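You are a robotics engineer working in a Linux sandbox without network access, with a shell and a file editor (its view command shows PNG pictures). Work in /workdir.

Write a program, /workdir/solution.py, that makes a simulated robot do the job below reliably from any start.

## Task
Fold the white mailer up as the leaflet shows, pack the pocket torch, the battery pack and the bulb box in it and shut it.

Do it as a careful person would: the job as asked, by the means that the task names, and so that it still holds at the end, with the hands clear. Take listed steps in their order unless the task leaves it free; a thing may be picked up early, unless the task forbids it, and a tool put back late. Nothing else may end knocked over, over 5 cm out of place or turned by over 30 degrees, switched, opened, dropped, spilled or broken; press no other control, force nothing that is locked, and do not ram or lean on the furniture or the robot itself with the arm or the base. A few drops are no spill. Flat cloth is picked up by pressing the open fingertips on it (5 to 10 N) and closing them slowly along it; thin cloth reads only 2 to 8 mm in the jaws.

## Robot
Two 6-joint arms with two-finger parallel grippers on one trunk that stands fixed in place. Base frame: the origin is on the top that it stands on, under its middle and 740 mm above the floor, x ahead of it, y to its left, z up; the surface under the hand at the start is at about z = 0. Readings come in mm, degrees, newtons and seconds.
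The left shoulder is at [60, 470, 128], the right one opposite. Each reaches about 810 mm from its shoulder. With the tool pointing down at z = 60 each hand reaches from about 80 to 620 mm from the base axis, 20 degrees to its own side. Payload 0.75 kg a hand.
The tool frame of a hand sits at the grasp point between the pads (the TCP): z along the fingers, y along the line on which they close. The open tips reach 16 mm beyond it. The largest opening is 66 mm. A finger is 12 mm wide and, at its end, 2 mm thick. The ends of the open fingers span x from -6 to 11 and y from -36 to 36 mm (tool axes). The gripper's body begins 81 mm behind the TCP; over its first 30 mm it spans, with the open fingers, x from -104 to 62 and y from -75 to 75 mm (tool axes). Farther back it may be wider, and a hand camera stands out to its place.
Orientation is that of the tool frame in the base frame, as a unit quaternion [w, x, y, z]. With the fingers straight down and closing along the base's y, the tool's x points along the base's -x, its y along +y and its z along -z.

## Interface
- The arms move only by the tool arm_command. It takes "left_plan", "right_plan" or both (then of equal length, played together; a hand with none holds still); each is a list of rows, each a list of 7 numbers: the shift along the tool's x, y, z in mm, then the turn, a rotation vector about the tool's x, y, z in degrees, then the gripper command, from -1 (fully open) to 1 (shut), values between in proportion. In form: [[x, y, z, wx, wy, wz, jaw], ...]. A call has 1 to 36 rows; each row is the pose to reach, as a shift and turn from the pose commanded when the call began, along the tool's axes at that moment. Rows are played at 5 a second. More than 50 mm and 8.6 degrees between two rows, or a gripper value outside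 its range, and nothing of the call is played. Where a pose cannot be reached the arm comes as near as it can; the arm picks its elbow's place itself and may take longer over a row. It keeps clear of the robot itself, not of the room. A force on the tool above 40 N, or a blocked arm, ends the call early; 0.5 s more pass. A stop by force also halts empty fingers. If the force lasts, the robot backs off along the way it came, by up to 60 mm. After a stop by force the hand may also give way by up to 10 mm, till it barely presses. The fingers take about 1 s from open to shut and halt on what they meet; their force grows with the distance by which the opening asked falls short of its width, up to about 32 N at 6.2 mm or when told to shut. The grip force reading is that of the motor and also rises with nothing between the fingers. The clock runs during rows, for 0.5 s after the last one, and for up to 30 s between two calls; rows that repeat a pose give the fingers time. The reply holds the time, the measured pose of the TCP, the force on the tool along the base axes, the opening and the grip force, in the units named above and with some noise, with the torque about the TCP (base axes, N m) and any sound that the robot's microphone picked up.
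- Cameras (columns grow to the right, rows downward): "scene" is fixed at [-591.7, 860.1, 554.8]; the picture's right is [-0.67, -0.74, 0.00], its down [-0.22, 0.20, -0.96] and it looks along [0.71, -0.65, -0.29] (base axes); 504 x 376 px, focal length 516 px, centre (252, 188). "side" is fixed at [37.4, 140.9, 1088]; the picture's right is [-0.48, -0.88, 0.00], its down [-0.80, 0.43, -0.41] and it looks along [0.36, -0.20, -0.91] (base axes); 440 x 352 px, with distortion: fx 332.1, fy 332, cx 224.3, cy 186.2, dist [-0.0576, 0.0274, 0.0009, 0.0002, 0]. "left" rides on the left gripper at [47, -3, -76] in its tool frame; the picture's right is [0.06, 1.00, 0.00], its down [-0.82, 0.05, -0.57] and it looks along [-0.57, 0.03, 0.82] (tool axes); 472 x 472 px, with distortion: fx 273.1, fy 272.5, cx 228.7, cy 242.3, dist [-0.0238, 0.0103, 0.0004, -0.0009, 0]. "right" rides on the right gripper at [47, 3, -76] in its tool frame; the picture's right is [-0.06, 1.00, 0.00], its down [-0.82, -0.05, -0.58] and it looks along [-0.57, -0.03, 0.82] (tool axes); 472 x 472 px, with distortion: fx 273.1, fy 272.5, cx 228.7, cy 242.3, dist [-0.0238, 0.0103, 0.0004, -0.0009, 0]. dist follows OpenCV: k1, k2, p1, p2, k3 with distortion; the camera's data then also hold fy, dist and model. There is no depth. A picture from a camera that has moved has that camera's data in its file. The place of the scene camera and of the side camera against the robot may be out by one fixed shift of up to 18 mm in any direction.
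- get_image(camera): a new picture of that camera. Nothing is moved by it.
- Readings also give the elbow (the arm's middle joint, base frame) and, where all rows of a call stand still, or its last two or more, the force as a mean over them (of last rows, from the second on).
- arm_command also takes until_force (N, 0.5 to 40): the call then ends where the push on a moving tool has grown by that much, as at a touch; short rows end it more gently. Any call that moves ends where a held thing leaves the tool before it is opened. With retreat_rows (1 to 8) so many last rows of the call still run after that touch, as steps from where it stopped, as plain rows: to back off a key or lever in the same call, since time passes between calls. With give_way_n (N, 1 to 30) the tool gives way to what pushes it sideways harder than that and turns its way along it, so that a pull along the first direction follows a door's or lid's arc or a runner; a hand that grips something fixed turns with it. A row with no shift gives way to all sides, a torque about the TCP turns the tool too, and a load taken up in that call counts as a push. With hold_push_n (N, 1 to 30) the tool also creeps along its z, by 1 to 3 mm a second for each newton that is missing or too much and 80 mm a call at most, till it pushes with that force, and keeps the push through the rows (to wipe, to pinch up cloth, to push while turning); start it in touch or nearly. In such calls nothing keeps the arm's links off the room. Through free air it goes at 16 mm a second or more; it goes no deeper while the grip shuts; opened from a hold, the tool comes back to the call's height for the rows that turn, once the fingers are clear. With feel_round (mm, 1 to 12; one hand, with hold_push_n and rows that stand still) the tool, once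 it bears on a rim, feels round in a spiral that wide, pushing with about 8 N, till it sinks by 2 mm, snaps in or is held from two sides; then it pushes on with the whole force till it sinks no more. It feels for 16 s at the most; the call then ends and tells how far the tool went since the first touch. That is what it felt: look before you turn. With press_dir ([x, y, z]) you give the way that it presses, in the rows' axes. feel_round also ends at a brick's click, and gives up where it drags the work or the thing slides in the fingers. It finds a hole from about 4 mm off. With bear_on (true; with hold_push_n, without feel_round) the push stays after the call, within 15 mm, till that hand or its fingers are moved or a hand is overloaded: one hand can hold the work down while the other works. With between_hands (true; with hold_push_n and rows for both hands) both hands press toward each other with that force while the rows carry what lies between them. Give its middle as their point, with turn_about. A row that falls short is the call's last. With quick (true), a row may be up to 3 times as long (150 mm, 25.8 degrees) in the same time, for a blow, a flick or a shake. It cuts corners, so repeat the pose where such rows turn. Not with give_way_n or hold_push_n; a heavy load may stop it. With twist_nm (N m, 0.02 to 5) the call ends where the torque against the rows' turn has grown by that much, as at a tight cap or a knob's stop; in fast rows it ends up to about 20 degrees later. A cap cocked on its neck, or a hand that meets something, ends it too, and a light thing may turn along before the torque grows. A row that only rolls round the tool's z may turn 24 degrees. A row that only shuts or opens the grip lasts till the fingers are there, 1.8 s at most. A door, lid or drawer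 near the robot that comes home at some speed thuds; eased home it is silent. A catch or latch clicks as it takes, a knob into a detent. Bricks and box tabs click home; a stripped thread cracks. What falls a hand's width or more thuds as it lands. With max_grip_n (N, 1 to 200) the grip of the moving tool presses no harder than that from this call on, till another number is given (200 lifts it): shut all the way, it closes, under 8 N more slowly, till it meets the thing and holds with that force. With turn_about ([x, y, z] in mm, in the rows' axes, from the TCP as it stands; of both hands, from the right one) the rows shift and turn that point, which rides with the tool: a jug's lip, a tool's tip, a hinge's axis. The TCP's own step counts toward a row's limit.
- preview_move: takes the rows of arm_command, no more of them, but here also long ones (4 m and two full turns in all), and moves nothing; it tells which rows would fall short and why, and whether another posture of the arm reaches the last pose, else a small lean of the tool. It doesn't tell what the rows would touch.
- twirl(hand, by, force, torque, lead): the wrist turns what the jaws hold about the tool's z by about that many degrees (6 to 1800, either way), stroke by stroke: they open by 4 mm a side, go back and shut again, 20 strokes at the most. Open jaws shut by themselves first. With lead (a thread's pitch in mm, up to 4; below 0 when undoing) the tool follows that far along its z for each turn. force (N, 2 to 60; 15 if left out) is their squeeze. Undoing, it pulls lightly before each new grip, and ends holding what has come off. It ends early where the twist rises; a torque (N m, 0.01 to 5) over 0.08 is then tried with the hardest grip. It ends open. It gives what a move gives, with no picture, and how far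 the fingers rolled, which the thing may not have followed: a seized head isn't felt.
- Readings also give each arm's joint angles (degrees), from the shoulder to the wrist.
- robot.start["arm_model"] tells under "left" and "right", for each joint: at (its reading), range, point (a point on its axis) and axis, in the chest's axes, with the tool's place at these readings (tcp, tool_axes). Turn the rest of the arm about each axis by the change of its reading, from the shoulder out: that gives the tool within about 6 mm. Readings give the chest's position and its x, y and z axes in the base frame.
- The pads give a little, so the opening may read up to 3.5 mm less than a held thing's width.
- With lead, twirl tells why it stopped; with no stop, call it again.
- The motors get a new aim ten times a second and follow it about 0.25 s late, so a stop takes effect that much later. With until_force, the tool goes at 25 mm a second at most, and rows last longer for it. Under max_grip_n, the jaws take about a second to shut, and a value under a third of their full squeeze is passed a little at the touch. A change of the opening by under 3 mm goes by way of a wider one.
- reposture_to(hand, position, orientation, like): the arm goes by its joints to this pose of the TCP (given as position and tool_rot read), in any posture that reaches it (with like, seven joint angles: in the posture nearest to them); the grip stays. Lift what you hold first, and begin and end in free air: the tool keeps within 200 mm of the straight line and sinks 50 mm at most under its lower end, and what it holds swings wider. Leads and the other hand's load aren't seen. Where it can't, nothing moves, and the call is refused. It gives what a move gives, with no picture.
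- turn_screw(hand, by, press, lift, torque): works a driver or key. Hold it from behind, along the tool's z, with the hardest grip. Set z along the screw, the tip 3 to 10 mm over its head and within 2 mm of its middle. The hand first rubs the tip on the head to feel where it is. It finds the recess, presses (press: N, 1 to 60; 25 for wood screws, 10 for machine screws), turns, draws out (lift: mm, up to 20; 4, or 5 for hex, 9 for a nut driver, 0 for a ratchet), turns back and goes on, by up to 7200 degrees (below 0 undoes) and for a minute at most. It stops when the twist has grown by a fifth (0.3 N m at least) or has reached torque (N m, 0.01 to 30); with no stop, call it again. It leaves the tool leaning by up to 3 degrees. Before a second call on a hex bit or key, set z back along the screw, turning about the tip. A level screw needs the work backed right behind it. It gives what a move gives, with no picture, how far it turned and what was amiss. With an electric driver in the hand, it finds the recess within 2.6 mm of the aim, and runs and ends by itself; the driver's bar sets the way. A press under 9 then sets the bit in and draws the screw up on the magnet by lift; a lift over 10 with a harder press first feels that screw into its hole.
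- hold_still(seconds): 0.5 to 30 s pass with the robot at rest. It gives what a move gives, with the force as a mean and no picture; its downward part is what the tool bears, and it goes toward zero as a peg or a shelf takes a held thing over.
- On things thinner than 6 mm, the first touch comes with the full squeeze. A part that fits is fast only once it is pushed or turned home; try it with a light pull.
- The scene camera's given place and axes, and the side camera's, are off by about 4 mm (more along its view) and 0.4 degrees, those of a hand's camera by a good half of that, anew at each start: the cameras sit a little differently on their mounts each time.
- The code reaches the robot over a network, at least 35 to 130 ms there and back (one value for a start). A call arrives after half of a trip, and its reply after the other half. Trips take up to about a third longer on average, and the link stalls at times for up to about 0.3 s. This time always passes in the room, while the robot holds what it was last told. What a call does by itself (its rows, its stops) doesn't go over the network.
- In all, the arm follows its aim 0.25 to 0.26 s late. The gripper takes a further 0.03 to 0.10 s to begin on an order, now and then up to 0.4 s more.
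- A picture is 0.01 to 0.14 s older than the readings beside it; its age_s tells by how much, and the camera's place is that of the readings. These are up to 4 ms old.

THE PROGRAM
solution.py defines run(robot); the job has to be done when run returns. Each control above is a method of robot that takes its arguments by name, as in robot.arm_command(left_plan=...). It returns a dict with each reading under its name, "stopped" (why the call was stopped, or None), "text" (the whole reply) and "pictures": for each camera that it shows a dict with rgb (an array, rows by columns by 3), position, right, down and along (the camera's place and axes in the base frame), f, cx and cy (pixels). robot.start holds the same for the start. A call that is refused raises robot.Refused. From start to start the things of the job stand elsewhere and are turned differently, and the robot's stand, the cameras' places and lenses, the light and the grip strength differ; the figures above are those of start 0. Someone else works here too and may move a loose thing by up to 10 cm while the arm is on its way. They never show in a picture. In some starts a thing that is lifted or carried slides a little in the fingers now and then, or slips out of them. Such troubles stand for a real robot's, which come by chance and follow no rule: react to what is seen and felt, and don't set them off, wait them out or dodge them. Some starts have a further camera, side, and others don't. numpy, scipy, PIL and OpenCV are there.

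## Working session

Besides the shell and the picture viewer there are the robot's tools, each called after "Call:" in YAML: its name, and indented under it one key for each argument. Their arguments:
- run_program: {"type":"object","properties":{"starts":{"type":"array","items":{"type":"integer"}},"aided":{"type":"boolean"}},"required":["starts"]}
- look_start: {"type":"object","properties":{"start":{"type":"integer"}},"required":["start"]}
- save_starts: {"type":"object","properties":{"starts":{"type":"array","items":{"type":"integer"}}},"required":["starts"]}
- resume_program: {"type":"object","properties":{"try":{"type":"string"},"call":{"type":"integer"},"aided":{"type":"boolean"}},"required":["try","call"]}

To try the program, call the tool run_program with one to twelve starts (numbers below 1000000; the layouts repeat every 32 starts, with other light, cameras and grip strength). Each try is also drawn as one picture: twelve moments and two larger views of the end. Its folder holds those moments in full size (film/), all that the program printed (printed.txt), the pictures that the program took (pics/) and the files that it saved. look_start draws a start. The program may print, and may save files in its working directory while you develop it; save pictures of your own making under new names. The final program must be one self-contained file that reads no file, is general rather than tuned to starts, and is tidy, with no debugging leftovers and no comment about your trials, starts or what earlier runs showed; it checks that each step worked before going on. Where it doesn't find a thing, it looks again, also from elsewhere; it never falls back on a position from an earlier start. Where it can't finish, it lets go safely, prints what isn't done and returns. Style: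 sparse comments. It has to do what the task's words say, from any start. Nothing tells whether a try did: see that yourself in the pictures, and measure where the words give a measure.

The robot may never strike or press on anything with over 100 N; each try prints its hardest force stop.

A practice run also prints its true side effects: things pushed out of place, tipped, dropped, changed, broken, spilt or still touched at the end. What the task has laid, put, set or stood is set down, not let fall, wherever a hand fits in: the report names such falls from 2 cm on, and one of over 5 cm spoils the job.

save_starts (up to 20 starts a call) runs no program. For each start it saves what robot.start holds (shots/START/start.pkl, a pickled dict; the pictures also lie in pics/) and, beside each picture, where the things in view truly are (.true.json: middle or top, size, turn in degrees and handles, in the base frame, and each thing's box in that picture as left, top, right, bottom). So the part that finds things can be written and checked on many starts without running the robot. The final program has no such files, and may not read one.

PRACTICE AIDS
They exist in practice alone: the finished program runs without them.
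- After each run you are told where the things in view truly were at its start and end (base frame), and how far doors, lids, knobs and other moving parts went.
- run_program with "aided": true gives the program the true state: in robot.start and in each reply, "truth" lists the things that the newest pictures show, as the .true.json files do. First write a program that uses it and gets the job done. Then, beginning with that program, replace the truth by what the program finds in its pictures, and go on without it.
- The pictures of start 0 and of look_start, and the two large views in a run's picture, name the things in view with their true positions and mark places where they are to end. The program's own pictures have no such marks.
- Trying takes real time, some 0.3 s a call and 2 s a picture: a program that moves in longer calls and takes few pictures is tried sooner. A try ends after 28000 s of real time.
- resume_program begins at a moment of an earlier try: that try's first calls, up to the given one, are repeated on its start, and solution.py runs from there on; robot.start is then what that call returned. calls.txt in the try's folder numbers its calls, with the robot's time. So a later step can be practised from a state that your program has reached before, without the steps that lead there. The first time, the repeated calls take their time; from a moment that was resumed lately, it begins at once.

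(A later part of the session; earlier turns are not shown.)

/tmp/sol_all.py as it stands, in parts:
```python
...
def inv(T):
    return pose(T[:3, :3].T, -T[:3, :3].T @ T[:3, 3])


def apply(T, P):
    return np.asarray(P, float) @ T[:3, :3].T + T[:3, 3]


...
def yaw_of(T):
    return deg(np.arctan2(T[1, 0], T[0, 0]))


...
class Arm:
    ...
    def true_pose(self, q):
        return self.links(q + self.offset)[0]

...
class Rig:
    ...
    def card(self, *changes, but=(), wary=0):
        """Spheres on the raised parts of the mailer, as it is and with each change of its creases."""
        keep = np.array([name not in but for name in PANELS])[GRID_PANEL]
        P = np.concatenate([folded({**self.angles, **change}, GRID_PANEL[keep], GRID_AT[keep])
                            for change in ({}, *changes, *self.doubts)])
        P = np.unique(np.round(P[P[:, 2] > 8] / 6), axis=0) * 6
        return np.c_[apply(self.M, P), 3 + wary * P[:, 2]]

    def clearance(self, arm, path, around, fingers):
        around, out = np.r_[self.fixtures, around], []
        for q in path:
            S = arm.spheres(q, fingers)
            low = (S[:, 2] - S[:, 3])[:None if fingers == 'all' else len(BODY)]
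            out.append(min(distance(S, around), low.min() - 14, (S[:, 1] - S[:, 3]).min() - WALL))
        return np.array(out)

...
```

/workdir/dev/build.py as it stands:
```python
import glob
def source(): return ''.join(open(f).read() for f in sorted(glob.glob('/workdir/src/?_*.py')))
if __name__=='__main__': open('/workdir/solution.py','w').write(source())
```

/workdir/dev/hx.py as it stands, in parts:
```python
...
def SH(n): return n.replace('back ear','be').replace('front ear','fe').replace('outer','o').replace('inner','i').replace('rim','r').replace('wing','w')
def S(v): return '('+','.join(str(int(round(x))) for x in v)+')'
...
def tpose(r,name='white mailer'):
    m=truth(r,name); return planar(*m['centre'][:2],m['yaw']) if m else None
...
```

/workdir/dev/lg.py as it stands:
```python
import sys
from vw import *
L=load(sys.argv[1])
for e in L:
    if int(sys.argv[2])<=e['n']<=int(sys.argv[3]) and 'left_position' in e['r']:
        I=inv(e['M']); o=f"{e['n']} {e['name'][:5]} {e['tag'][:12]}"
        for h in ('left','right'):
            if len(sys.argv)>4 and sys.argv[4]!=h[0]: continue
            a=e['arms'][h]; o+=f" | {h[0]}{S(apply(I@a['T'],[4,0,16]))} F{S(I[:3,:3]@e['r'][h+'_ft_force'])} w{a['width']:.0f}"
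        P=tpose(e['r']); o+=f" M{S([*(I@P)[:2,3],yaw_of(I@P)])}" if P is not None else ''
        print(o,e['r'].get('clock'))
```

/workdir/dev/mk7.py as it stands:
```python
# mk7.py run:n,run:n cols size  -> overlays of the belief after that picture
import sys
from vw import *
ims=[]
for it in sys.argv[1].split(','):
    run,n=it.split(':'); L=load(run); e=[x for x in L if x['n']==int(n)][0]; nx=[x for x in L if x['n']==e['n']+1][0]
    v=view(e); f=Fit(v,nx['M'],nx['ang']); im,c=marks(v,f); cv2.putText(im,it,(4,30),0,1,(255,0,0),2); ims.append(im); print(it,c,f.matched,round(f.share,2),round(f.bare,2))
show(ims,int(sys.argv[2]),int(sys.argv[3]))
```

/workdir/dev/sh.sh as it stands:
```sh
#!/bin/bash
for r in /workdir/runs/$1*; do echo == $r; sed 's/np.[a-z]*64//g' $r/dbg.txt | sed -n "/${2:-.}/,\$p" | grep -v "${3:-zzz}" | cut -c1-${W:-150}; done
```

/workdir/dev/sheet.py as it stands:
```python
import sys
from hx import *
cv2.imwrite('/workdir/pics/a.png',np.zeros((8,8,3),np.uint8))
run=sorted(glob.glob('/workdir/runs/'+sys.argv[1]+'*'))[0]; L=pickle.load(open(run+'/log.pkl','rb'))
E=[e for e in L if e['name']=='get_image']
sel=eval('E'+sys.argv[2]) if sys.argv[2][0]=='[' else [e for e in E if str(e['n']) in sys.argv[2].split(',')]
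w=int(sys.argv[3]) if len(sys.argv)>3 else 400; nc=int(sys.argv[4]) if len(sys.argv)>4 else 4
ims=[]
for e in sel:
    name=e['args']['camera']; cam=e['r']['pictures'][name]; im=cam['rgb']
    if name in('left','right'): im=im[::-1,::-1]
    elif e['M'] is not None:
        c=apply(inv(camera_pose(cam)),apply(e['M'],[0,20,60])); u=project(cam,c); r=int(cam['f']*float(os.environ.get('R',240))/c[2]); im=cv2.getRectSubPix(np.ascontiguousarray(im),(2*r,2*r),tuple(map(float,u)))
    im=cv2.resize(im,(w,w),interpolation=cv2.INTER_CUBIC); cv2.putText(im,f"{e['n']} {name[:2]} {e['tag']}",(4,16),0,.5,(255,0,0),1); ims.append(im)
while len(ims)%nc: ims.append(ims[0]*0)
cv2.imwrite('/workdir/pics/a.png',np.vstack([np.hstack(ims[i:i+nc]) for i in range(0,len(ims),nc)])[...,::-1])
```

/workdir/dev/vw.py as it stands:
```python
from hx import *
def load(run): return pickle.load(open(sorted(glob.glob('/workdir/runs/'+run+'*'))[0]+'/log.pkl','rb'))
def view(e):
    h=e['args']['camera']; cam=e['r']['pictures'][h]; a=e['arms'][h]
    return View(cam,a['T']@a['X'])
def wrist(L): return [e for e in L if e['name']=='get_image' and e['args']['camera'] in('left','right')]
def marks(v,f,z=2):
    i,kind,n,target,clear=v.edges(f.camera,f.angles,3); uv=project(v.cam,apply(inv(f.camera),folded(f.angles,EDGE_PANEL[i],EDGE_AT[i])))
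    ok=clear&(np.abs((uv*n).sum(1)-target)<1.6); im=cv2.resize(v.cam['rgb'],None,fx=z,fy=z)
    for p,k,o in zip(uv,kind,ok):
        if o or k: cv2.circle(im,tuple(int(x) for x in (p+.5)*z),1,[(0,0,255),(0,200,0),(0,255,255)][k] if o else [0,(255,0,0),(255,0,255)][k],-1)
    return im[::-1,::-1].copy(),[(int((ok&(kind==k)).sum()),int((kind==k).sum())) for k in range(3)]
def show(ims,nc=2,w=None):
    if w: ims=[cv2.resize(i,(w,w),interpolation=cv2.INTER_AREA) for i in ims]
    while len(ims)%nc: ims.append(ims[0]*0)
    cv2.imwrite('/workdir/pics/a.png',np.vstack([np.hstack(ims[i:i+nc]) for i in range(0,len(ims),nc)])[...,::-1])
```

View /workdir/pics/a.png

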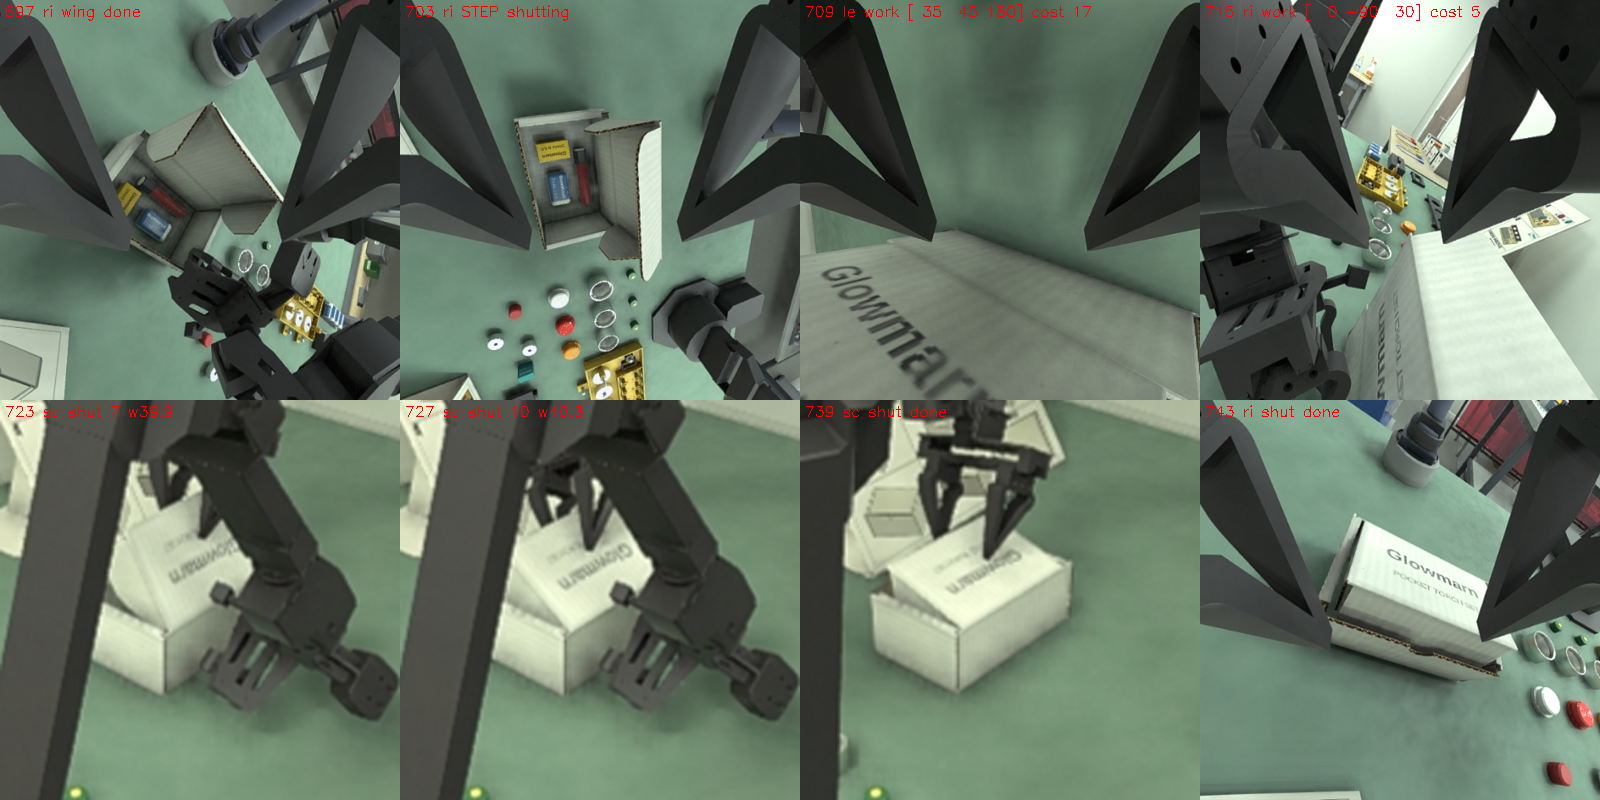

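```bash
cd /workdir/dev; W=150 sh sh.sh 057_start127 'STEP packing' | head -50; python3 lg.py 057_start127 518 531; R=400 python3 sheet.py 057_start127 '[-20:-8]' 330 4
```

```text
== /workdir/runs/057_start127
371 STEP packing: M(-1,2,-1) l(87,-20,102) e(1,0,-3) F(0,0,-3) clock 632
378 look 208 0.83 0.00 0.03 : M(1,0,-1)
378 work [30  1] cost 1: M(1,0,-1)
383 look 75 0.68 0.00 0.25 : M(3,1,-1)
385 seized 8.6: M(2,0,-1) r(-85,-17,43) e(0,1,-1) F(3,-4,-1)
387 carried: M(2,0,-1) r(-85,-16,44) e(0,2,0) F(-7,6,0)
393 look 223 0.83 0.00 0.04 lid~3: r-=84 M(0,-4,-1)
398 item pocket torch: (437,173) err(-1,-1,-1)
403 gripped 15.8: M(0,-4,-1) l(149,-148,2) e(-1,1,-1) F(0,0,3)
404 work -90 cost 26: M(0,-4,-1)
408 look 43 0.67 0.00 0.23 : M(1,-2,-1)
410 down 15.8: M(1,-2,-1) l(11,25,11) e(-1,0,2) F(-3,-2,1) poc(14,22,17,-1,26) bat(-374,-187,8,-72,0) bul(-521,-31,8,-24,0)
414 put: M(1,-2,-1) l(12,-15,95) e(0,0,4) F(10,8,-2) poc(14,25,12,-1,0) bat(-374,-187,8,-72,0) bul(-521,-31,8,-24,0)
418 look 160 0.68 0.00 0.04 : M(3,-1,-1)
418 work [15  1] cost 2: M(3,-1,-1)
421 look 50 0.51 0.00 0.32 : M(3,-2,-1)
423 seized 8.7: i-=96 M(2,-2,-1) r(-85,-17,43) e(0,1,-1) F(0,-1,3)
425 carried: M(2,-3,-1) r(-85,-18,43) e(0,0,-1) F(6,-5,0)
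431 look 249 0.82 0.00 0.03 lid~7: M(1,-3,-1)
434 item battery pack: (478,-352) err(-3,1,3)
439 gripped 51.8: M(1,-3,-1) r(-300,-190,3) e(1,0,-1) F(0,-2,3)
440 work 180 cost 11: M(1,-3,-1)
445 look 25 0.60 0.15 0.02 : M(1,-3,-1)
447 down 51.8: M(1,-3,-1) r(22,-19,9) e(1,1,1) F(0,0,2) poc(15,25,12,-1,0) bat(24,-17,11,-177,2) bul(-449,-32,8,-24,0)
451 put: M(1,-3,-1) r(22,-25,95) e(0,0,-3) F(1,-1,-3) poc(15,25,12,-1,0) bat(24,-17,11,-177,0) bul(-449,-32,8,-24,0)
456 look 270 0.83 0.01 0.04 lid~6: M(1,0,-1)
461 item bulb box: (323,-501) err(0,4,-2)
464 gripped 24.7: M(1,0,-1) r(-450,-32,2) e(1,2,-2) F(0,0,2)
465 work 180 cost 5: M(1,0,-1)
470 look 32 0.71 0.04 0.26 : M(2,-3,-1)
472 down 24.7: M(2,-3,-1) r(-37,-15,8) e(1,1,0) F(0,0,2) poc(16,24,12,-1,0) bat(24,-18,11,-177,0) bul(-36,-14,12,-91,2)
476 put: M(2,-3,-1) r(-38,-21,95) e(0,-1,-2) F(1,0,-4) poc(16,24,12,-1,0) bat(24,-18,11,-177,0) bul(-36,-14,11,-91,0)
480 look 136 0.81 0.01 0.02 : M(1,1,-1)
480 STEP the left wing: M(1,1,-1) r(-4,-4,183) e(0,-1,-3) F(5,-6,0) clock 776
482 look 197 0.81 0.01 0.01 : M(1,0,-1)
482 work [30  1] cost 1: M(1,0,-1)
485 look 78 0.80 0.00 0.20 : M(3,0,-1)
487 seized 8.8: M(3,0,-1) r(-85,-17,42) e(0,1,-2) F(5,-6,0)
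489 carried: M(2,-2,-1) t1 r(-84,-18,44) e(0,0,0) F(-6,6,-1)
492 look 281 0.87 0.01 0.03 lid~4 wing+~2: M(0,-1,-1)
492 work [50  1] cost 4: M(0,-1,-1)
497 look 195 0.61 0.01 0.02 : M(1,-1,-1)
501 wing+ twisted 2.1: w+=84 M(2,0,-1) l(80,49,121) e(2,0,1) F(9,6,0)
504 wing+ left: w+=42 M(2,0,-1) l(128,23,187) e(0,2,-1) F(-1,1,-5)
508 look 317 0.93 0.01 0.02 lid~1 wing+~43: M(1,-5,-1)
508 work [ 0 90 15] cost 7: M(1,-5,-1)
514 look 51 0.70 0.01 0.13 : M(0,-4,-1)
515 wing over: w+=166 M(0,-5,-1) l(36,53,121) e(1,-2,2) F(4,3,0)
519 wing done: w+=96 M(0,-5,-1) l(123,69,138) e(-1,-1,3) F(-4,-3,-3)
518 arm_c wing over | l(123,69,138) F(-4,-3,-3) w52 | r(-87,-21,42) F(-3,1,6) w9 M(0,-5,-1) 842.4
520 repos wing done | l(196,105,189) F(-5,-1,0) w52 | r(-87,-21,42) F(-2,1,5) w9 M(0,-5,-1) 844.1
521 repos wing done | l(-29,47,287) F(8,2,-5) w52 | r(-87,-21,42) F(0,0,6) w9 M(0,-5,-1) 847.4
522 arm_c wing done | l(-29,47,287) F(2,1,-1) w66 | r(-87,-21,42) F(-2,0,5) w9 M(0,-5,-1) 848.8
524 arm_c STEP the tuc | l(-28,40,287) F(3,1,-2) w66 | r(-84,-28,42) F(1,-3,0) w26 M(2,-12,-1) 850.5
525 arm_c STEP the tuc | l(-28,40,287) F(1,0,0) w66 | r(-87,-57,95) F(-6,8,-1) w26 M(2,-12,-1) 851.7
526 repos STEP the tuc | l(-28,40,287) F(2,1,-1) w66 | r(-363,-40,170) F(2,-4,1) w26 M(2,-12,-1) 853.6
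527 arm_c STEP the tuc | l(-28,40,287) F(2,1,-1) w66 | r(-364,-41,169) F(2,-5,1) w66 M(2,-12,-1) 854.8
528 repos STEP the tuc | l(40,-108,134) F(3,4,-1) w66 | r(-364,-41,169) F(1,-4,0) w66 M(61,-178,-21) 862.1
530 repos look 6 0.03  | l(66,-161,200) F(8,9,-4) w66 | r(-364,-40,169) F(0,-3,1) w66 M(62,-196,-23) 864.1
```

View /workdir/pics/a.png

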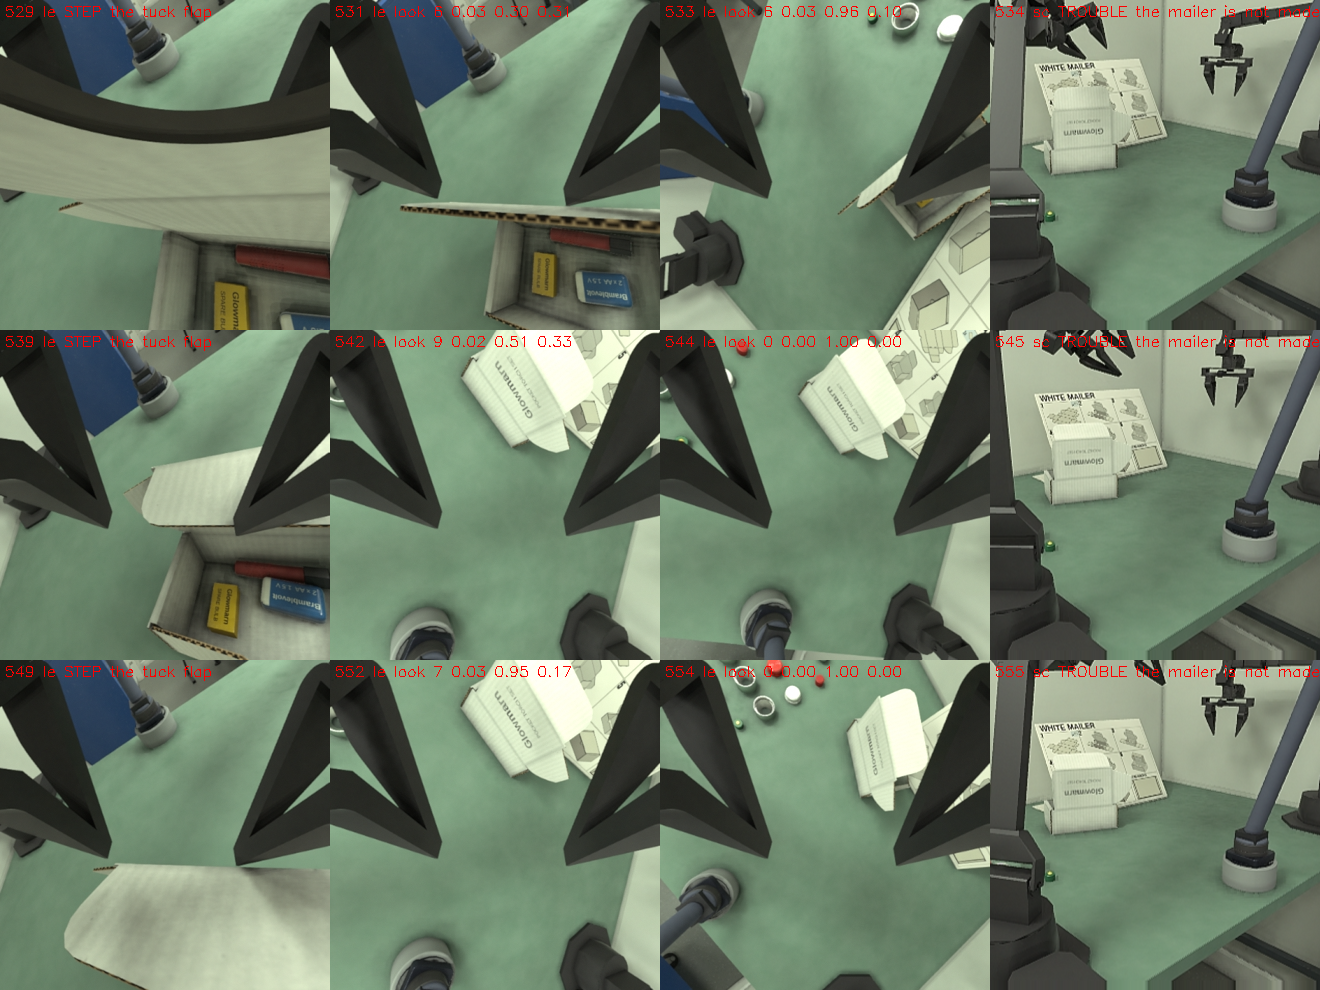

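```bash
cd /workdir/dev; cat sol.py; cat > tr.py <<'E'
from vw import *
import sys
run,n=sys.argv[1],int(sys.argv[2])
L=load(run); j=pickle.load(open(sorted(glob.glob(f'/workdir/runs/{run}/mark_*.pkl'),key=lambda f:int(f.split('_')[-1][:-4]))[-1],'rb'))
e=[x for x in L if x['n']==n][0]; p=[x for x in L if x['n']<n and x['name']!='get_image'][-1]
j.M,j.angles,j.doubts=e['M'],e['ang'],[]
arm=getattr(j,e['args']['hand']); a=p['arms'][arm.name]['want']; b=e['arms'][arm.name]['want']
print(e['r']['text'][:600]); print(a,b,e['arms'][arm.name]['q'])
for t in np.linspace(0,1,21):
    q=a+(b-a)*t; T=inv(j.M)@arm.true_pose(q)
    print(f'{t:.2f}',S(T[:3,3]),T[:3,2],round(j.clearance(arm,[q],j.card(wary=.06),'all')[0]))
E
python3 tr.py 057_start127 528
```

```text
from build import source
open('/tmp/sol_all.py','w').write(source()); exec(compile(source(),'/tmp/sol_all.py','exec'))
clock: 862.1
left_position: [394.4, 32.0, 143.9]
left_tool_rot: [0.225, 0.967, -0.123, 0.001]
left_ft_force: [-4.0, 3.3, -0.9]
left_torque: [-0.01, 0.15, 0.02]
left_width: 66.0
left_gripper_force: 0.0
left_joint angles: [45.5, 28.4, 0.0, 69.3, -158.2, -67.0, 25.1]
left_elbow: [199.4, 328.4, 362.4]
right_position: [337.1, -380.9, 187.2]
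right_tool_rot: [-0.028, 0.595, 0.803, 0.021]
right_ft_force: [3.8, 1.4, -0.1]
right_torque: [0.02, 0.09, 0.05]
right_width: 65.6
right_gripper_force: 0.1
right_joint angles: [15.1, -12.2, 0.0, 111.3, 4.1, 81.0, 87.4]
right_elbow: [52.9, -471.5, 433.7]
chest pos
[ 75.9  14.8  65.7 161.4 -68.    4.5] [  45.4   28.7   68.4 -158.4  -67.6   24.9] [  45.5   28.4   69.3 -158.1  -67.    25.1]
0.00 (-18,48,292) [-0.5 -0.4 -0.8] 39
0.05 (2,-9,306) [-0.4 -0.6 -0.7] 47
0.10 (23,-58,331) [-0.2 -0.8 -0.5] 74
0.15 (44,-96,365) [-0.1 -0.9 -0.3] 98
0.20 (61,-121,406) [-0.1 -1.  -0.1] 119
0.25 (72,-133,450) [-0.  -1.   0.1] 144
0.30 (77,-133,491) [ 0.  -0.9  0.4] 138
0.35 (74,-121,528) [-0.  -0.8  0.6] 132
0.40 (64,-101,556) [-0.1 -0.6  0.8] 127
0.45 (47,-75,572) [-0.2 -0.4  0.9] 123
0.50 (26,-47,575) [-0.3 -0.2  0.9] 120
0.55 (2,-19,563) [-0.4 -0.   0.9] 118
0.60 (-22,5,538) [-0.6  0.1  0.8] 118
0.65 (-43,22,500) [-0.7  0.3  0.6] 119
0.70 (-58,31,452) [-0.8  0.4  0.4] 108
0.75 (-66,30,398) [-0.9  0.4  0.2] 77
0.80 (-63,19,339) [-0.9  0.4 -0.1] 49
0.85 (-50,-1,282) [-0.9  0.4 -0.3] 27
0.90 (-26,-30,229) [-0.8  0.3 -0.5] 47
0.95 (7,-66,184) [-0.6  0.2 -0.7] 39
1.00 (48,-107,149) [-0.5  0.  -0.9] 59
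```

```bash
cd /workdir/dev; cat > trp.py <<'E'
from vw import *
rows=[]
for run in ('057_start127','057_start104','057_start116','057_start117','057_start105'):
    L=load(run); j=pickle.load(open(sorted(glob.glob(f'/workdir/runs/{run}/mark_*.pkl'))[-1],'rb'))
    p=None
    for e in L:
        if e['name']=='reposture_to' and p is not None and p['n']==e['n']-1:
            arm=getattr(j,e['args']['hand']); a=p['arms'][arm.name]['q']; b=e['arms'][arm.name]['q']
            P=np.array([arm.true_pose(a+(b-a)*t)[:3,3] for t in np.linspace(0,1,31)]); d=P[-1]-P[0]
            t=np.clip((P-P[0])@d/(d@d+1e-6),0,1); dev=norm(P-P[0]-t[:,None]*d,axis=1).max(); sink=min(P[0,2],P[-1,2])-P[:,2].min()
            rows.append((np.abs(b-a).max(),np.abs(b-a).argmax(),dev,sink,e['r']['clock']-p['r']['clock'],norm(np.diff(P,axis=0),axis=1).sum(),e['n']))
        if 'clock' in e['r']: p=e
rows=np.array(sorted(rows)); print(len(rows))
for r in rows[rows[:,0]>100]: print(' '.join(f'{x:.0f}' for x in r[:4]),f'{r[4]:.1f} len {r[5]:.0f} #{r[6]:.0f}',end=' | ')
E
python3 trp.py; grep -h REFUSED ../runs/05[57]*/dbg.txt | cut -c1-250 | head
```

```text
634
100 5 6 0 2.1 len 152 #603 | 103 2 55 0 2.9 len 244 #668 | 103 4 39 0 2.8 len 239 #601 | 104 4 120 0 2.8 len 307 #712 | 104 4 109 0 2.8 len 269 #568 | 105 4 122 0 2.9 len 313 #702 | 105 4 122 0 2.8 len 310 #656 | 105 5 29 6 2.5 len 177 #678 | 106 5 60 0 2.1 len 281 #303 | 106 3 124 0 2.8 len 315 #611 | 106 2 58 0 2.9 len 249 #656 | 107 4 53 0 2.9 len 198 #673 | 109 3 86 0 2.9 len 298 #523 | 109 5 17 0 2.6 len 254 #223 | 110 4 63 0 3.0 len 212 #685 | 111 5 10 0 2.2 len 133 #267 | 113 5 12 0 2.3 len 202 #635 | 115 5 69 0 2.7 len 320 #510 | 117 5 45 0 2.4 len 216 #557 | 119 5 74 0 2.4 len 460 #726 | 120 3 112 7 3.4 len 342 #695 | 122 5 46 0 2.6 len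 205 #612 | 122 3 110 0 3.3 len 296 #294 | 125 5 17 0 2.4 len 220 #614 | 125 4 157 0 3.5 len 401 #530 | 126 3 114 0 3.3 len 357 #521 | 127 5 28 0 2.8 len 299 #428 | 128 5 88 0 2.4 len 458 #467 | 130 5 13 0 2.4 len 113 #661 | 131 4 87 0 3.3 len 308 #582 | 133 4 93 0 3.4 len 311 #627 | 133 5 10 0 2.7 len 176 #66 | 133 5 7 0 2.5 len 207 #649 | 134 5 44 0 2.5 len 358 #511 | 140 5 110 0 3.2 len 629 #144 | 141 3 113 0 3.8 len 416 #650 | 141 5 18 0 2.9 len 289 #548 | 142 4 138 0 3.6 len 499 #728 | 142 5 55 0 2.6 len 420 #570 | 145 5 71 0 2.9 len 472 #493 | 147 5 40 0 2.7 len 392 #442 | 149 5 20 0 3.2 len 257 #559 | 152 4 209 33 4.5 len 559 #636 | 153 5 103 0 2.8 len 515 #487 | 164 3 131 0 4.0 len 324 #684 | 164 5 13 0 2.9 len 203 #546 | 166 3 205 0 4.0 len 552 #59 | 167 3 136 0 4.0 len 332 #694 | 168 3 133 0 4.0 len 326 #593 | 172 3 139 0 4.1 len 336 #638 | 173 4 300 0 4.3 len 920 #580 | 183 4 215 0 4.4 len 638 #695 | 208 3 101 0 4.8 len 246 #625 | 226 5 127 0 3.7 len 565 #540 | 272 5 22 0 4.3 len 165 #533 | 293 5 9 0 4.5 len 209 #22 | 319 3 310 0 7.3 len 1012 #528 |  49 REFUSED it found no way there; nothing moved [ 16.7 -13.2 151.5  33.7  52.   49.7] [ 16.7 -13.1 151.5  33.7  52.1  49.7]: M(5,-4,0) l(395,323,225) e(1,2,-1) F(1,1,-3)
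```

```bash
cd /workdir/dev; ls ../runs/057_start127 | head -40; python3 - <<'E'
from vw import *
L=load('057_start127')
for n in (523,528):
    e=[x for x in L if x['n']==n][0]; print({SH(k):(round(v),round(e['ta'].get(k,0))) for k,v in e['ang'].items()}, e['M'][:2,3],yaw_of(e['M']))
e=[x for x in L if x['n']==528][0]; print(e['r']['text'][600:1500]); print(e['r'].keys())
E
W=150 sh sh.sh 057_start127 'wing done' | head -8; python3 mk7.py 057_start127:523 1 700
```

```text
calls.txt
dbg.txt
film
film.png
log.pkl
mark_124.pkl
mark_162.pkl
mark_212.pkl
mark_248.pkl
mark_283.pkl
mark_29.pkl
mark_327.pkl
mark_371.pkl
mark_480.pkl
mark_523.pkl
mark_537.pkl
mark_547.pkl
mark_557.pkl
mark_566.pkl
pics
printed.txt
solution.py
{'front': (85, 90), 'fe+': (90, 90), 'fe-': (90, 90), 'back': (86, 84), 'tuck': (12, 14), 'lid': (1, 0), 'be+': (90, 89), 'be-': (90, 90), 'i-': (90, 98), 'o-': (90, 90), 'r-': (90, 82), 'i+': (90, 99), 'o+': (90, 90), 'r+': (90, 80), 'w+': (95, 96)} [306.6 -16.5] 90.1960524760912
{'front': (78, 90), 'fe+': (90, 90), 'fe-': (90, 90), 'back': (89, 91), 'tuck': (12, 8), 'lid': (-1, 2), 'be+': (90, 89), 'be-': (90, 90), 'i-': (90, 97), 'o-': (90, 90), 'r-': (90, 82), 'i+': (90, 99), 'o+': (90, 90), 'r+': (90, 80), 'w+': (96, 95)} [299.6 -18. ] 90.12281028284838
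ition: [-0.0, 0.2, 128.0]
chest axes: [[1.0, 0.0, 0.0], [0.0, 1.0, 0.0], [0.0, 0.0, 1.0]]
dict_keys(['stopped', 'text', 'clock', 'left_position', 'left_tool_rot', 'left_ft_force', 'left_torque', 'left_width', 'left_gripper_force', 'left_joint angles', 'left_elbow', 'right_position', 'right_tool_rot', 'right_ft_force', 'right_torque', 'right_width', 'right_gripper_force', 'right_joint angles', 'right_elbow', 'chest position', 'chest axes', 'truth'])
== /workdir/runs/057_start127
519 wing done: w+=96 M(0,-5,-1) l(123,69,138) e(-1,-1,3) F(-4,-3,-3)
523 look 293 0.82 0.02 0.04 lid~-1 wing+~96: M(1,-12,-1)
523 STEP the tuck flap: M(1,-12,-1) l(-28,40,287) e(1,-1,5) F(2,0,-1) clock 849
529 look 6 0.03 0.30 0.31 : back=91 r-=82 tuck=8 M(61,-178,-21)
531 look 6 0.03 0.96 0.10 : lid=4 tuck=11 M(62,-196,-23) t2
533 look 14 0.05 0.98 0.02 : lid=1 tuck=13 M(62,-196,-23)
534 TROUBLE the mailer is not made out: M(62,-196,-23) l(47,-136,304) e(1,-2,3) F(1,1,-4)
057_start127:523 [(2, 10), (253, 313), (35, 92)] 291 0.81 0.02
```

View /workdir/pics/a.png

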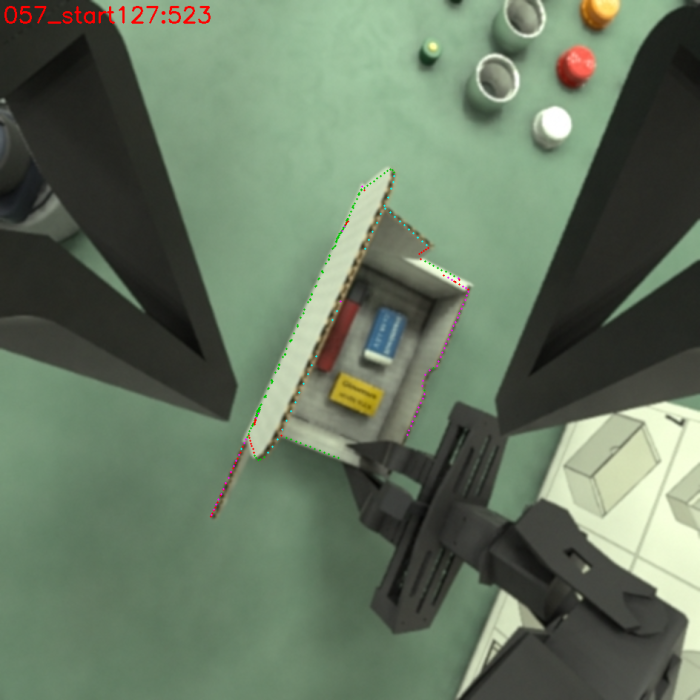

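```bash
cd /workdir/dev; W=170 sh sh.sh 057_start114 'STEP the right ears' | head -60;  W=170 sh sh.sh 057_start117 'STEP the right wall' | head -48
```

```text
== /workdir/runs/057_start114
349 STEP the right ears: M(1,1,1) t1 l(92,-13,158) e(-1,0,-1) F(3,4,1) clock 547
356 look 305 0.73 0.01 0.12 : M(2,1,1)
356 work [30  1] cost 2: M(2,1,1)
361 look 175 0.74 0.00 0.00 : M(2,1,1)
363 seized 2.3: M(2,-1,1) l(22,-54,46) e(-3,-1,1) F(3,1,1)
365 look 365 0.86 0.00 0.15 front~89 back~83 back ear-~-9 front ear-~-13: M(1,2,1)
365 work [10 90  0] cost 22: M(1,2,1)
369 look 103 0.85 0.00 0.03 : M(2,8,1)
371 ear over: back=86 be-=136 front=90 M(3,7,1) r(-57,26,23) e(-1,-3,1) F(-3,3,2)
373 ear done: back=83 be-=78 M(3,7,1) r(-137,6,55) e(0,-1,1) F(0,0,-4)
373 work [ 0 90  0] cost 12: M(3,7,1)
378 look 142 0.65 0.00 0.05 : M(-1,7,1)
380 ear over: fe-=154 M(-1,8,1) r(-55,-26,17) e(2,1,-2) F(-3,4,2)
382 ear done: fe-=88 M(-1,8,1) r(-139,-16,48) e(0,0,-1) F(2,-4,-3)
385 look 233 0.92 0.00 0.04 front~90 back~83 back ear-~78 front ear-~88: M(2,5,1)
385 STEP the right wall: M(2,5,1) r(-98,15,155) e(0,0,-1) F(-1,3,0) clock 612
388 look 239 0.79 0.00 0.01 front~91 back~83: M(2,4,1)
388 work [60  1] cost 2: M(2,4,1)
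391 look 354 0.89 0.00 0.08 : M(5,7,1)
394 upright: back=87 M(5,7,1) r(-160,43,153) e(0,1,-1) F(1,0,-3)
397 look 279 0.86 0.00 0.01 front~91 back~87: M(2,5,1)
397 work 1 cost 27: M(2,5,1)
400 look 65 0.76 0.00 0.10 : M(0,9,1)
404 prised 62.0: i-=35 M(0,8,1) r(-184,-14,22) e(-1,1,3) F(-8,9,19)
407 look 77 0.79 0.00 0.00 inner-~12: i-=14 M(0,6,1)
407 work [ 0 90  0] cost 8: M(0,6,1)
413 look 91 0.74 0.00 0.10 : M(-4,10,1)
418 rim: back=79 be-=89 i-=63 o-=89 r-=63 M(-1,6,1) r(-88,-22,35) e(1,-2,1) F(0,-1,5)
419 rolled: i-=86 r-=70 M(-2,7,1) r(-77,-24,19) e(-2,-4,1) F(-5,4,1)
  420 !! stopped in row 1 (right hand): the held thing left the tool; the commanded pose is now the measured one
423 turn 8.8: i-=110 M(0,4,1) t1 r(-86,-25,17) e(-1,-4,3) F(-7,3,4)
427 turn 8.8: back=81 i-=112 r-=68 M(-1,2,2) t2 r(-86,-24,18) e(-1,-4,3) F(-6,4,3)
431 turn 8.8: i-=114 r-=66 M(-1,1,2) t2 r(-87,-24,17) e(-1,-3,2) F(-6,4,2)
435 turn 8.4: M(-1,1,2) t2 r(-86,-23,16) e(-1,-3,2) F(-6,3,3)
439 turn 8.5: M(-1,1,2) t2 r(-86,-23,17) e(-1,-3,2) F(-7,4,4)
442 side done: be-=79 i-=70 o+=2 o-=52 r-=39 M(-5,5,2) t3 r(-86,-21,104) e(-1,-1,-1) F(1,0,-3)
443 TROUBLE the tabs of a side wall do not click home: M(-5,5,2) t3 r(-86,-21,104) e(-1,-1,-1) F(1,0,-3)
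447 STEP the right wall: front=88 o+=0 M(-4,7,1) r(-87,-25,160) e(-2,-3,0) F(1,1,-3) clock 720
454 look 320 0.72 0.02 0.14 : M(1,0,1)
454 work [30  1] cost 3: M(1,0,1)
458 look 190 0.74 0.00 0.00 : M(2,1,1)
460 seized 2.4: M(1,1,1) l(23,-52,45) e(-2,1,1) F(6,4,0)
462 look 209 0.81 0.00 0.07 front~89 back~81 outer-~54 rim-~58 inner-~39: M(1,2,1)
462 work [60  1] cost 2: M(1,2,1)
466 look 192 0.64 0.00 0.13 : M(2,6,1)
469 upright: back=86 be-=83 front=90 o-=49 M(2,6,1) r(-160,42,154) e(1,0,-1) F(1,-1,-4)
472 look 230 0.77 0.00 0.03 front~91 back~88: M(9,5,1)
472 work [ 0 90  0] cost 9: M(9,5,1)
477 look 18 0.21 0.00 0.02 : M(9,5,1)
478 TROUBLE the mailer is not where it was: M(9,5,1) r(-236,-20,35) e(0,0,0) F(0,-3,-1)
482 STEP the right wall: front=88 M(9,5,1) r(-273,-20,76) e(-1,0,-1) F(0,0,-4) clock 771
488 look 301 0.85 0.00 0.02 : M(1,-3,1)
488 work [30 -1] cost 4: M(1,-3,1)
494 look 86 0.68 0.03 0.03 : M(2,0,1)
496 seized 2.6: M(1,1,1) l(24,-53,45) e(-1,0,0) F(6,4,1)
498 look 218 0.81 0.00 0.01 front~88 back~87 outer-~48 rim-~57 inner-~53: M(1,1,1)
498 work [45  1] cost -0: M(1,1,1)
500 look 168 0.62 0.00 0.01 : M(3,4,1)
503 upright: front=90 M(2,4,2) r(-150,42,168) e(0,0,-1) F(1,0,-4)
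== /workdir/runs/057_start117
362 STEP the right wall: M(0,-2,0) r(-96,17,150) e(0,0,-2) F(-1,3,0) clock 579
365 look 240 0.94 0.00 0.03 front~90 back~81: M(0,-2,0)
365 work [75  1] cost 3: M(0,-2,0)
370 look 286 0.88 0.00 0.03 : M(1,-3,0)
373 upright: back=85 M(1,-3,0) r(-167,43,138) e(1,-1,0) F(1,1,-4)
377 look 290 0.95 0.00 0.00 front~91 back~86: M(0,-1,0)
377 work 1 cost 27: M(0,-1,0)
381 look 62 0.76 0.00 0.07 : M(0,-1,0)
385 prised 61.6: i-=34 r-=3 M(0,-1,0) r(-184,-15,20) e(-1,0,1) F(-6,5,13)
388 look 71 0.77 0.00 0.00 inner-~13: i-=13 r-=-0 M(-1,-1,0)
388 work [ 0 90  0] cost 8: M(-1,-1,0)
394 look 131 0.83 0.00 0.06 : M(0,-2,0)
399 rim: back=83 be-=90 fe-=90 i-=30 o-=90 r-=85 M(2,-5,0) r(-89,-21,36) e(1,-1,2) F(-1,-1,6)
400 rolled: i-=61 r-=91 M(2,-4,0) r(-73,-20,20) e(2,0,2) F(-3,3,2)
403 turn 9.0: i-=102 r-=79 M(2,-4,0) r(-83,-20,20) e(2,0,6) F(-5,5,7)
  406 !!  heard: click, click
407 turn 8.9: i-=91 r-=89 M(1,-5,0) r(-84,-21,18) e(1,-1,3) F(-6,3,4)
410 side done: M(1,-4,0) r(-85,-20,105) e(0,0,0) F(0,0,-2)
410 STEP the left wall: M(1,-4,0) r(-85,-20,105) e(0,0,0) F(0,0,-2) clock 668
418 look 297 0.79 0.00 0.01 : M(1,-1,0)
418 work [15  1] cost 2: M(1,-1,0)
422 look 57 0.54 0.00 0.20 : M(0,0,0)
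424 seized 8.6: M(0,0,0) r(-84,-18,44) e(1,0,0) F(1,-1,3)
426 look 217 0.86 0.00 0.05 front~91 back~85: M(-2,-2,0)
426 work -1 cost 26: M(-2,-2,0)
431 look 65 0.74 0.00 0.07 : M(-1,-2,0)
435 prised 59.6: i+=31 r+=5 M(-1,-2,0) l(184,-14,21) e(1,1,2) F(11,6,10)
438 look 76 0.74 0.00 0.00 inner+~11: i+=12 r+=-0 M(-1,-2,0)
438 work [  0 -90   0] cost 7: M(-1,-2,0)
442 look 110 0.86 0.00 0.02 : M(-2,-4,0)
447 rim: be+=90 fe+=90 i+=26 o+=90 r+=76 M(-4,-4,0) l(88,-22,40) e(-2,-1,7) F(4,2,5)
448 rolled: i+=59 o+=89 r+=92 M(-4,-4,0) l(73,-20,23) e(-2,0,5) F(6,3,3)
451 turn 8.6: front=88 i+=102 o+=90 r+=79 M(-3,-4,0) l(82,-20,25) e(-3,0,11) F(11,5,5)
  454 !!  heard: click, click
455 turn 8.8: i+=95 r+=85 M(-1,-4,0) t1 l(84,-20,20) e(-1,0,5) F(12,5,2)
458 side done: M(-1,-4,0) l(86,-20,102) e(1,0,-3) F(0,1,-4)
458 STEP packing: M(-1,-4,0) l(86,-20,102) e(1,0,-3) F(0,1,-4) clock 758
465 look 189 0.75 0.01 0.02 : M(0,1,1)
465 work [30  1] cost 1: M(0,1,1)
468 look 59 0.59 0.06 0.00 : M(3,2,1)
470 seized 8.4: r-=88 M(1,2,1) r(-84,-16,44) e(1,2,-1) F(3,-4,-1)
472 carried: M(0,1,0) r(-84,-17,45) e(1,1,1) F(-7,5,0)
478 look 224 0.84 0.00 0.04 lid~2: M(-3,-1,0)
483 item pocket torch: (392,205) err(1,0,0)
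487 gripped 15.9: M(-3,-1,0) l(180,-104,2) e(0,1,-2) F(-1,-1,2)
488 work 90 cost 27: M(-3,-1,0)
493 look 28 0.42 0.00 0.29 : M(-3,-1,0)
```

```bash
cd /workdir/dev; cat > tsd.py <<'E'
from vw import *
import sys
for run in sorted(glob.glob('/workdir/runs/0'+sys.argv[1]+'*')):
    try: L=pickle.load(open(run+'/log.pkl','rb'))
    except: continue
    for k,e in enumerate(L[:-1]):
        if L[k+1]['tag']=='rim' and e['tag']!='rim':
            h='left' if e['arms']['left']['width']>50 else 'right'; m='+' if h=='left' else '-'
            P=tpose(e['r']); 
            if P is None: continue
            tip=apply(inv(P)@e['arms'][h]['T'],[4,0,16]); ta=e['ta']; nx=L[k+1]['ta']
            turns=[x for x in L[k:k+30] if 'click' in x['r'].get('text','')]
            print(run[-12:],h[0],'tip',np.round(tip*[np.sign(tip[0]),1,1]),'rim/inner',round(ta['rim'+m]),round(ta['inner'+m]),'->',round(nx['rim'+m]),round(nx['inner'+m]),'back',round(ta['back']),'click at',[x['n']-e['n'] for x in turns])
E
python3 tsd.py '[45]'
```

```text
s/040_start2 r tip [ 92. -17.  35.] rim/inner 92 27 -> 98 54 back 88 click at [10]
s/040_start2 l tip [ 87. -20.  39.] rim/inner 87 27 -> 98 54 back 87 click at [13]
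s/041_start2 r tip [ 91. -18.  35.] rim/inner 91 26 -> 98 54 back 87 click at [14]
s/041_start2 l tip [ 87. -21.  39.] rim/inner 84 27 -> 99 50 back 87 click at [13]
s/042_start2 r tip [ 93. -17.  36.] rim/inner 91 27 -> 98 53 back 88 click at [10]
s/042_start2 l tip [ 87. -22.  40.] rim/inner 84 27 -> 99 50 back 87 click at [12]
s/049_start0 r tip [ 92. -23.  33.] rim/inner 0 0 -> 0 0 back 86 click at []
s/049_start0 r tip [ 93. -25.  35.] rim/inner 90 29 -> 92 61 back 84 click at [7]
s/049_start0 l tip [ 87. -25.  39.] rim/inner 84 25 -> 94 59 back 84 click at [4]
s/052_start1 r tip [ 89. -21.  37.] rim/inner 83 32 -> 90 64 back 83 click at [4]
s/052_start1 l tip [ 92. -16.  39.] rim/inner 82 26 -> 92 60 back 84 click at [8]
s/052_start9 r tip [ 89. -23.  36.] rim/inner 81 41 -> 88 68 back 82 click at [4]
s/052_start9 l tip [ 89. -20.  40.] rim/inner 80 27 -> 91 61 back 83 click at [4]
/055_start72 r tip [ 94. -17.  36.] rim/inner 87 30 -> 92 62 back 83 click at [4]
/055_start72 l tip [ 89. -19.  41.] rim/inner 79 27 -> 93 61 back 84 click at [4]
/055_start73 r tip [ 90. -23.  37.] rim/inner 83 37 -> 89 66 back 83 click at [4]
/055_start73 l tip [ 89. -24.  40.] rim/inner 80 26 -> 91 59 back 84 click at [8]
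/055_start76 r tip [ 93. -22.  36.] rim/inner 88 28 -> 92 60 back 84 click at [8]
/055_start76 l tip [ 88. -23.  39.] rim/inner 87 26 -> 94 57 back 84 click at [10]
/055_start79 r tip [ 89. -27.  36.] rim/inner 73 47 -> 80 73 back 82 click at [5]
/055_start79 l tip [ 91. -24.  39.] rim/inner 76 34 -> 87 65 back 82 click at [4]
057_start104 r tip [ 95. -16.  36.] rim/inner 92 26 -> 95 58 back 84 click at [7]
057_start104 l tip [ 88. -18.  41.] rim/inner 77 25 -> 97 53 back 85 click at [8]
057_start105 r tip [ 88. -20.  37.] rim/inner 59 63 -> 68 86 back 79 click at [12]
057_start105 l tip [ 87. -21.  40.] rim/inner 81 27 -> 88 64 back 82 click at [4]
057_start114 r tip [ 88. -27.  35.] rim/inner 63 63 -> 70 86 back 79 click at []
057_start114 r tip [ 83. -25.  43.] rim/inner 38 80 -> -8 122 back 87 click at []
057_start116 r tip [ 88. -28.  35.] rim/inner 77 45 -> 86 69 back 82 click at [4]
057_start116 l tip [ 91. -27.  40.] rim/inner 77 28 -> 90 60 back 83 click at [8]
057_start117 r tip [ 91. -16.  36.] rim/inner 85 30 -> 91 61 back 83 click at [7]
057_start117 l tip [ 91. -18.  40.] rim/inner 76 26 -> 92 59 back 84 click at [7]
057_start127 r tip [ 94. -17.  36.] rim/inner 88 30 -> 91 63 back 83 click at [7]
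057_start127 l tip [ 90. -21.  40.] rim/inner 82 26 -> 92 60 back 84 click at [4]
```

```bash
cd /workdir/dev; cat > tsd2.py <<'E'
from vw import *
import sys
for run in ('057_start114','057_start105','057_start116','055_start79','057_start117','057_start104'):
    L=load(run); k=[k for k,e in enumerate(L[:-1]) if L[k+1]['tag']=='rim' and e['tag']!='rim'][0]; print(run)
    for e in L[k-6:k+2]:
        if e['name']!='arm_command': continue
        P=tpose(e['r']); ta=e['ta']; print('  ',e['n'],S(apply(inv(P)@e['arms']['right']['T'],[4,0,16])),f"w{e['arms']['right']['width']:.0f}",*[f'{SH(n)}={ta[n]:.0f}' for n in ('back','back ear-','front ear-','outer-','rim-','inner-')],S([*(inv(e['M'])@P)[:2,3]]))
E
python3 tsd2.py
```

```text
057_start114
   412 (-237,-24,36) w0 back=87 be-=78 fe-=88 o-=0 r-=-0 i-=14 (0,6)
   414 (-73,-26,114) w0 back=81 be-=88 fe-=89 o-=86 r-=8 i-=26 (0,6)
   415 (-58,-28,111) w0 back=81 be-=90 fe-=90 o-=90 r-=11 i-=30 (0,6)
   416 (-163,-23,28) w0 back=81 be-=78 fe-=88 o-=47 r-=1 i-=16 (-1,6)
   417 (-116,-25,61) w66 back=79 be-=89 fe-=89 o-=89 r-=1 i-=16 (-1,6)
   418 (-88,-27,35) w66 back=79 be-=89 fe-=89 o-=89 r-=63 i-=63 (-1,6)
   419 (-76,-30,19) w31 back=79 be-=89 fe-=89 o-=89 r-=70 i-=86 (-2,7)
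057_start105
   348 (-237,-19,36) w0 back=85 be-=78 fe-=88 o-=0 r-=-0 i-=14 (-1,0)
   350 (-73,-19,115) w0 back=81 be-=87 fe-=89 o-=81 r-=10 i-=29 (1,-2)
   351 (-57,-19,112) w0 back=81 be-=90 fe-=90 o-=90 r-=9 i-=27 (1,-2)
   352 (-162,-18,29) w0 back=81 be-=78 fe-=88 o-=47 r-=1 i-=16 (1,-2)
   353 (-117,-19,61) w66 back=79 be-=88 fe-=89 o-=86 r-=1 i-=16 (1,-2)
   354 (-88,-20,37) w66 back=79 be-=91 fe-=90 o-=90 r-=59 i-=63 (1,-2)
   355 (-74,-18,20) w32 back=79 be-=89 fe-=89 o-=88 r-=68 i-=86 (1,-2)
057_start116
   415 (-72,-27,114) w0 back=83 be-=88 fe-=89 o-=83 r-=8 i-=27 (1,5)
   416 (-58,-27,111) w0 back=83 be-=90 fe-=90 o-=90 r-=9 i-=26 (1,5)
   417 (-163,-27,28) w0 back=83 be-=81 fe-=86 o-=47 r-=1 i-=16 (1,5)
   418 (-119,-29,59) w66 back=81 be-=88 fe-=89 o-=85 r-=1 i-=16 (1,5)
   419 (-88,-28,35) w66 back=82 be-=90 fe-=90 o-=90 r-=77 i-=45 (1,4)
   420 (-75,-24,19) w32 back=83 be-=90 fe-=90 o-=90 r-=86 i-=69 (1,4)
055_start79
   376 (-74,-23,114) w0 back=82 be-=88 fe-=89 o-=82 r-=9 i-=29 (3,3)
   377 (-59,-23,112) w0 back=82 be-=90 fe-=90 o-=90 r-=9 i-=28 (3,3)
   378 (-164,-21,27) w0 back=82 be-=82 fe-=86 o-=47 r-=1 i-=17 (2,3)
   379 (-117,-25,60) w66 back=81 be-=89 fe-=89 o-=88 r-=1 i-=17 (2,4)
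   380 (-89,-27,36) w66 back=82 be-=90 fe-=90 o-=90 r-=73 i-=47 (2,4)
   381 (-76,-27,20) w32 back=82 be-=90 fe-=90 o-=90 r-=80 i-=73 (2,5)
057_start117
   393 (-235,-17,34) w0 back=85 be-=83 fe-=86 o-=0 r-=-0 i-=13 (-1,-1)
   395 (-74,-15,115) w0 back=83 be-=88 fe-=89 o-=82 r-=9 i-=27 (2,-5)
   396 (-59,-15,112) w0 back=83 be-=90 fe-=90 o-=90 r-=9 i-=26 (2,-5)
   397 (-164,-13,28) w0 back=83 be-=83 fe-=86 o-=47 r-=1 i-=16 (2,-5)
   398 (-119,-15,60) w66 back=82 be-=89 fe-=89 o-=86 r-=2 i-=16 (2,-5)
   399 (-91,-16,36) w66 back=83 be-=90 fe-=90 o-=90 r-=85 i-=30 (2,-5)
   400 (-75,-16,20) w32 back=84 be-=90 fe-=90 o-=90 r-=91 i-=61 (2,-4)
057_start104
   306 (-78,-16,114) w0 back=85 be-=88 fe-=89 o-=82 r-=10 i-=27 (7,-6)
   307 (-64,-16,112) w0 back=85 be-=90 fe-=90 o-=90 r-=9 i-=25 (7,-6)
   308 (-170,-13,27) w0 back=84 be-=84 fe-=85 o-=46 r-=1 i-=15 (7,-6)
   309 (-124,-15,60) w66 back=84 be-=88 fe-=89 o-=85 r-=2 i-=15 (7,-6)
   310 (-95,-16,36) w66 back=84 be-=90 fe-=90 o-=90 r-=92 i-=26 (7,-6)
   311 (-78,-16,20) w32 back=85 be-=90 fe-=90 o-=90 r-=95 i-=58 (6,-5)
```

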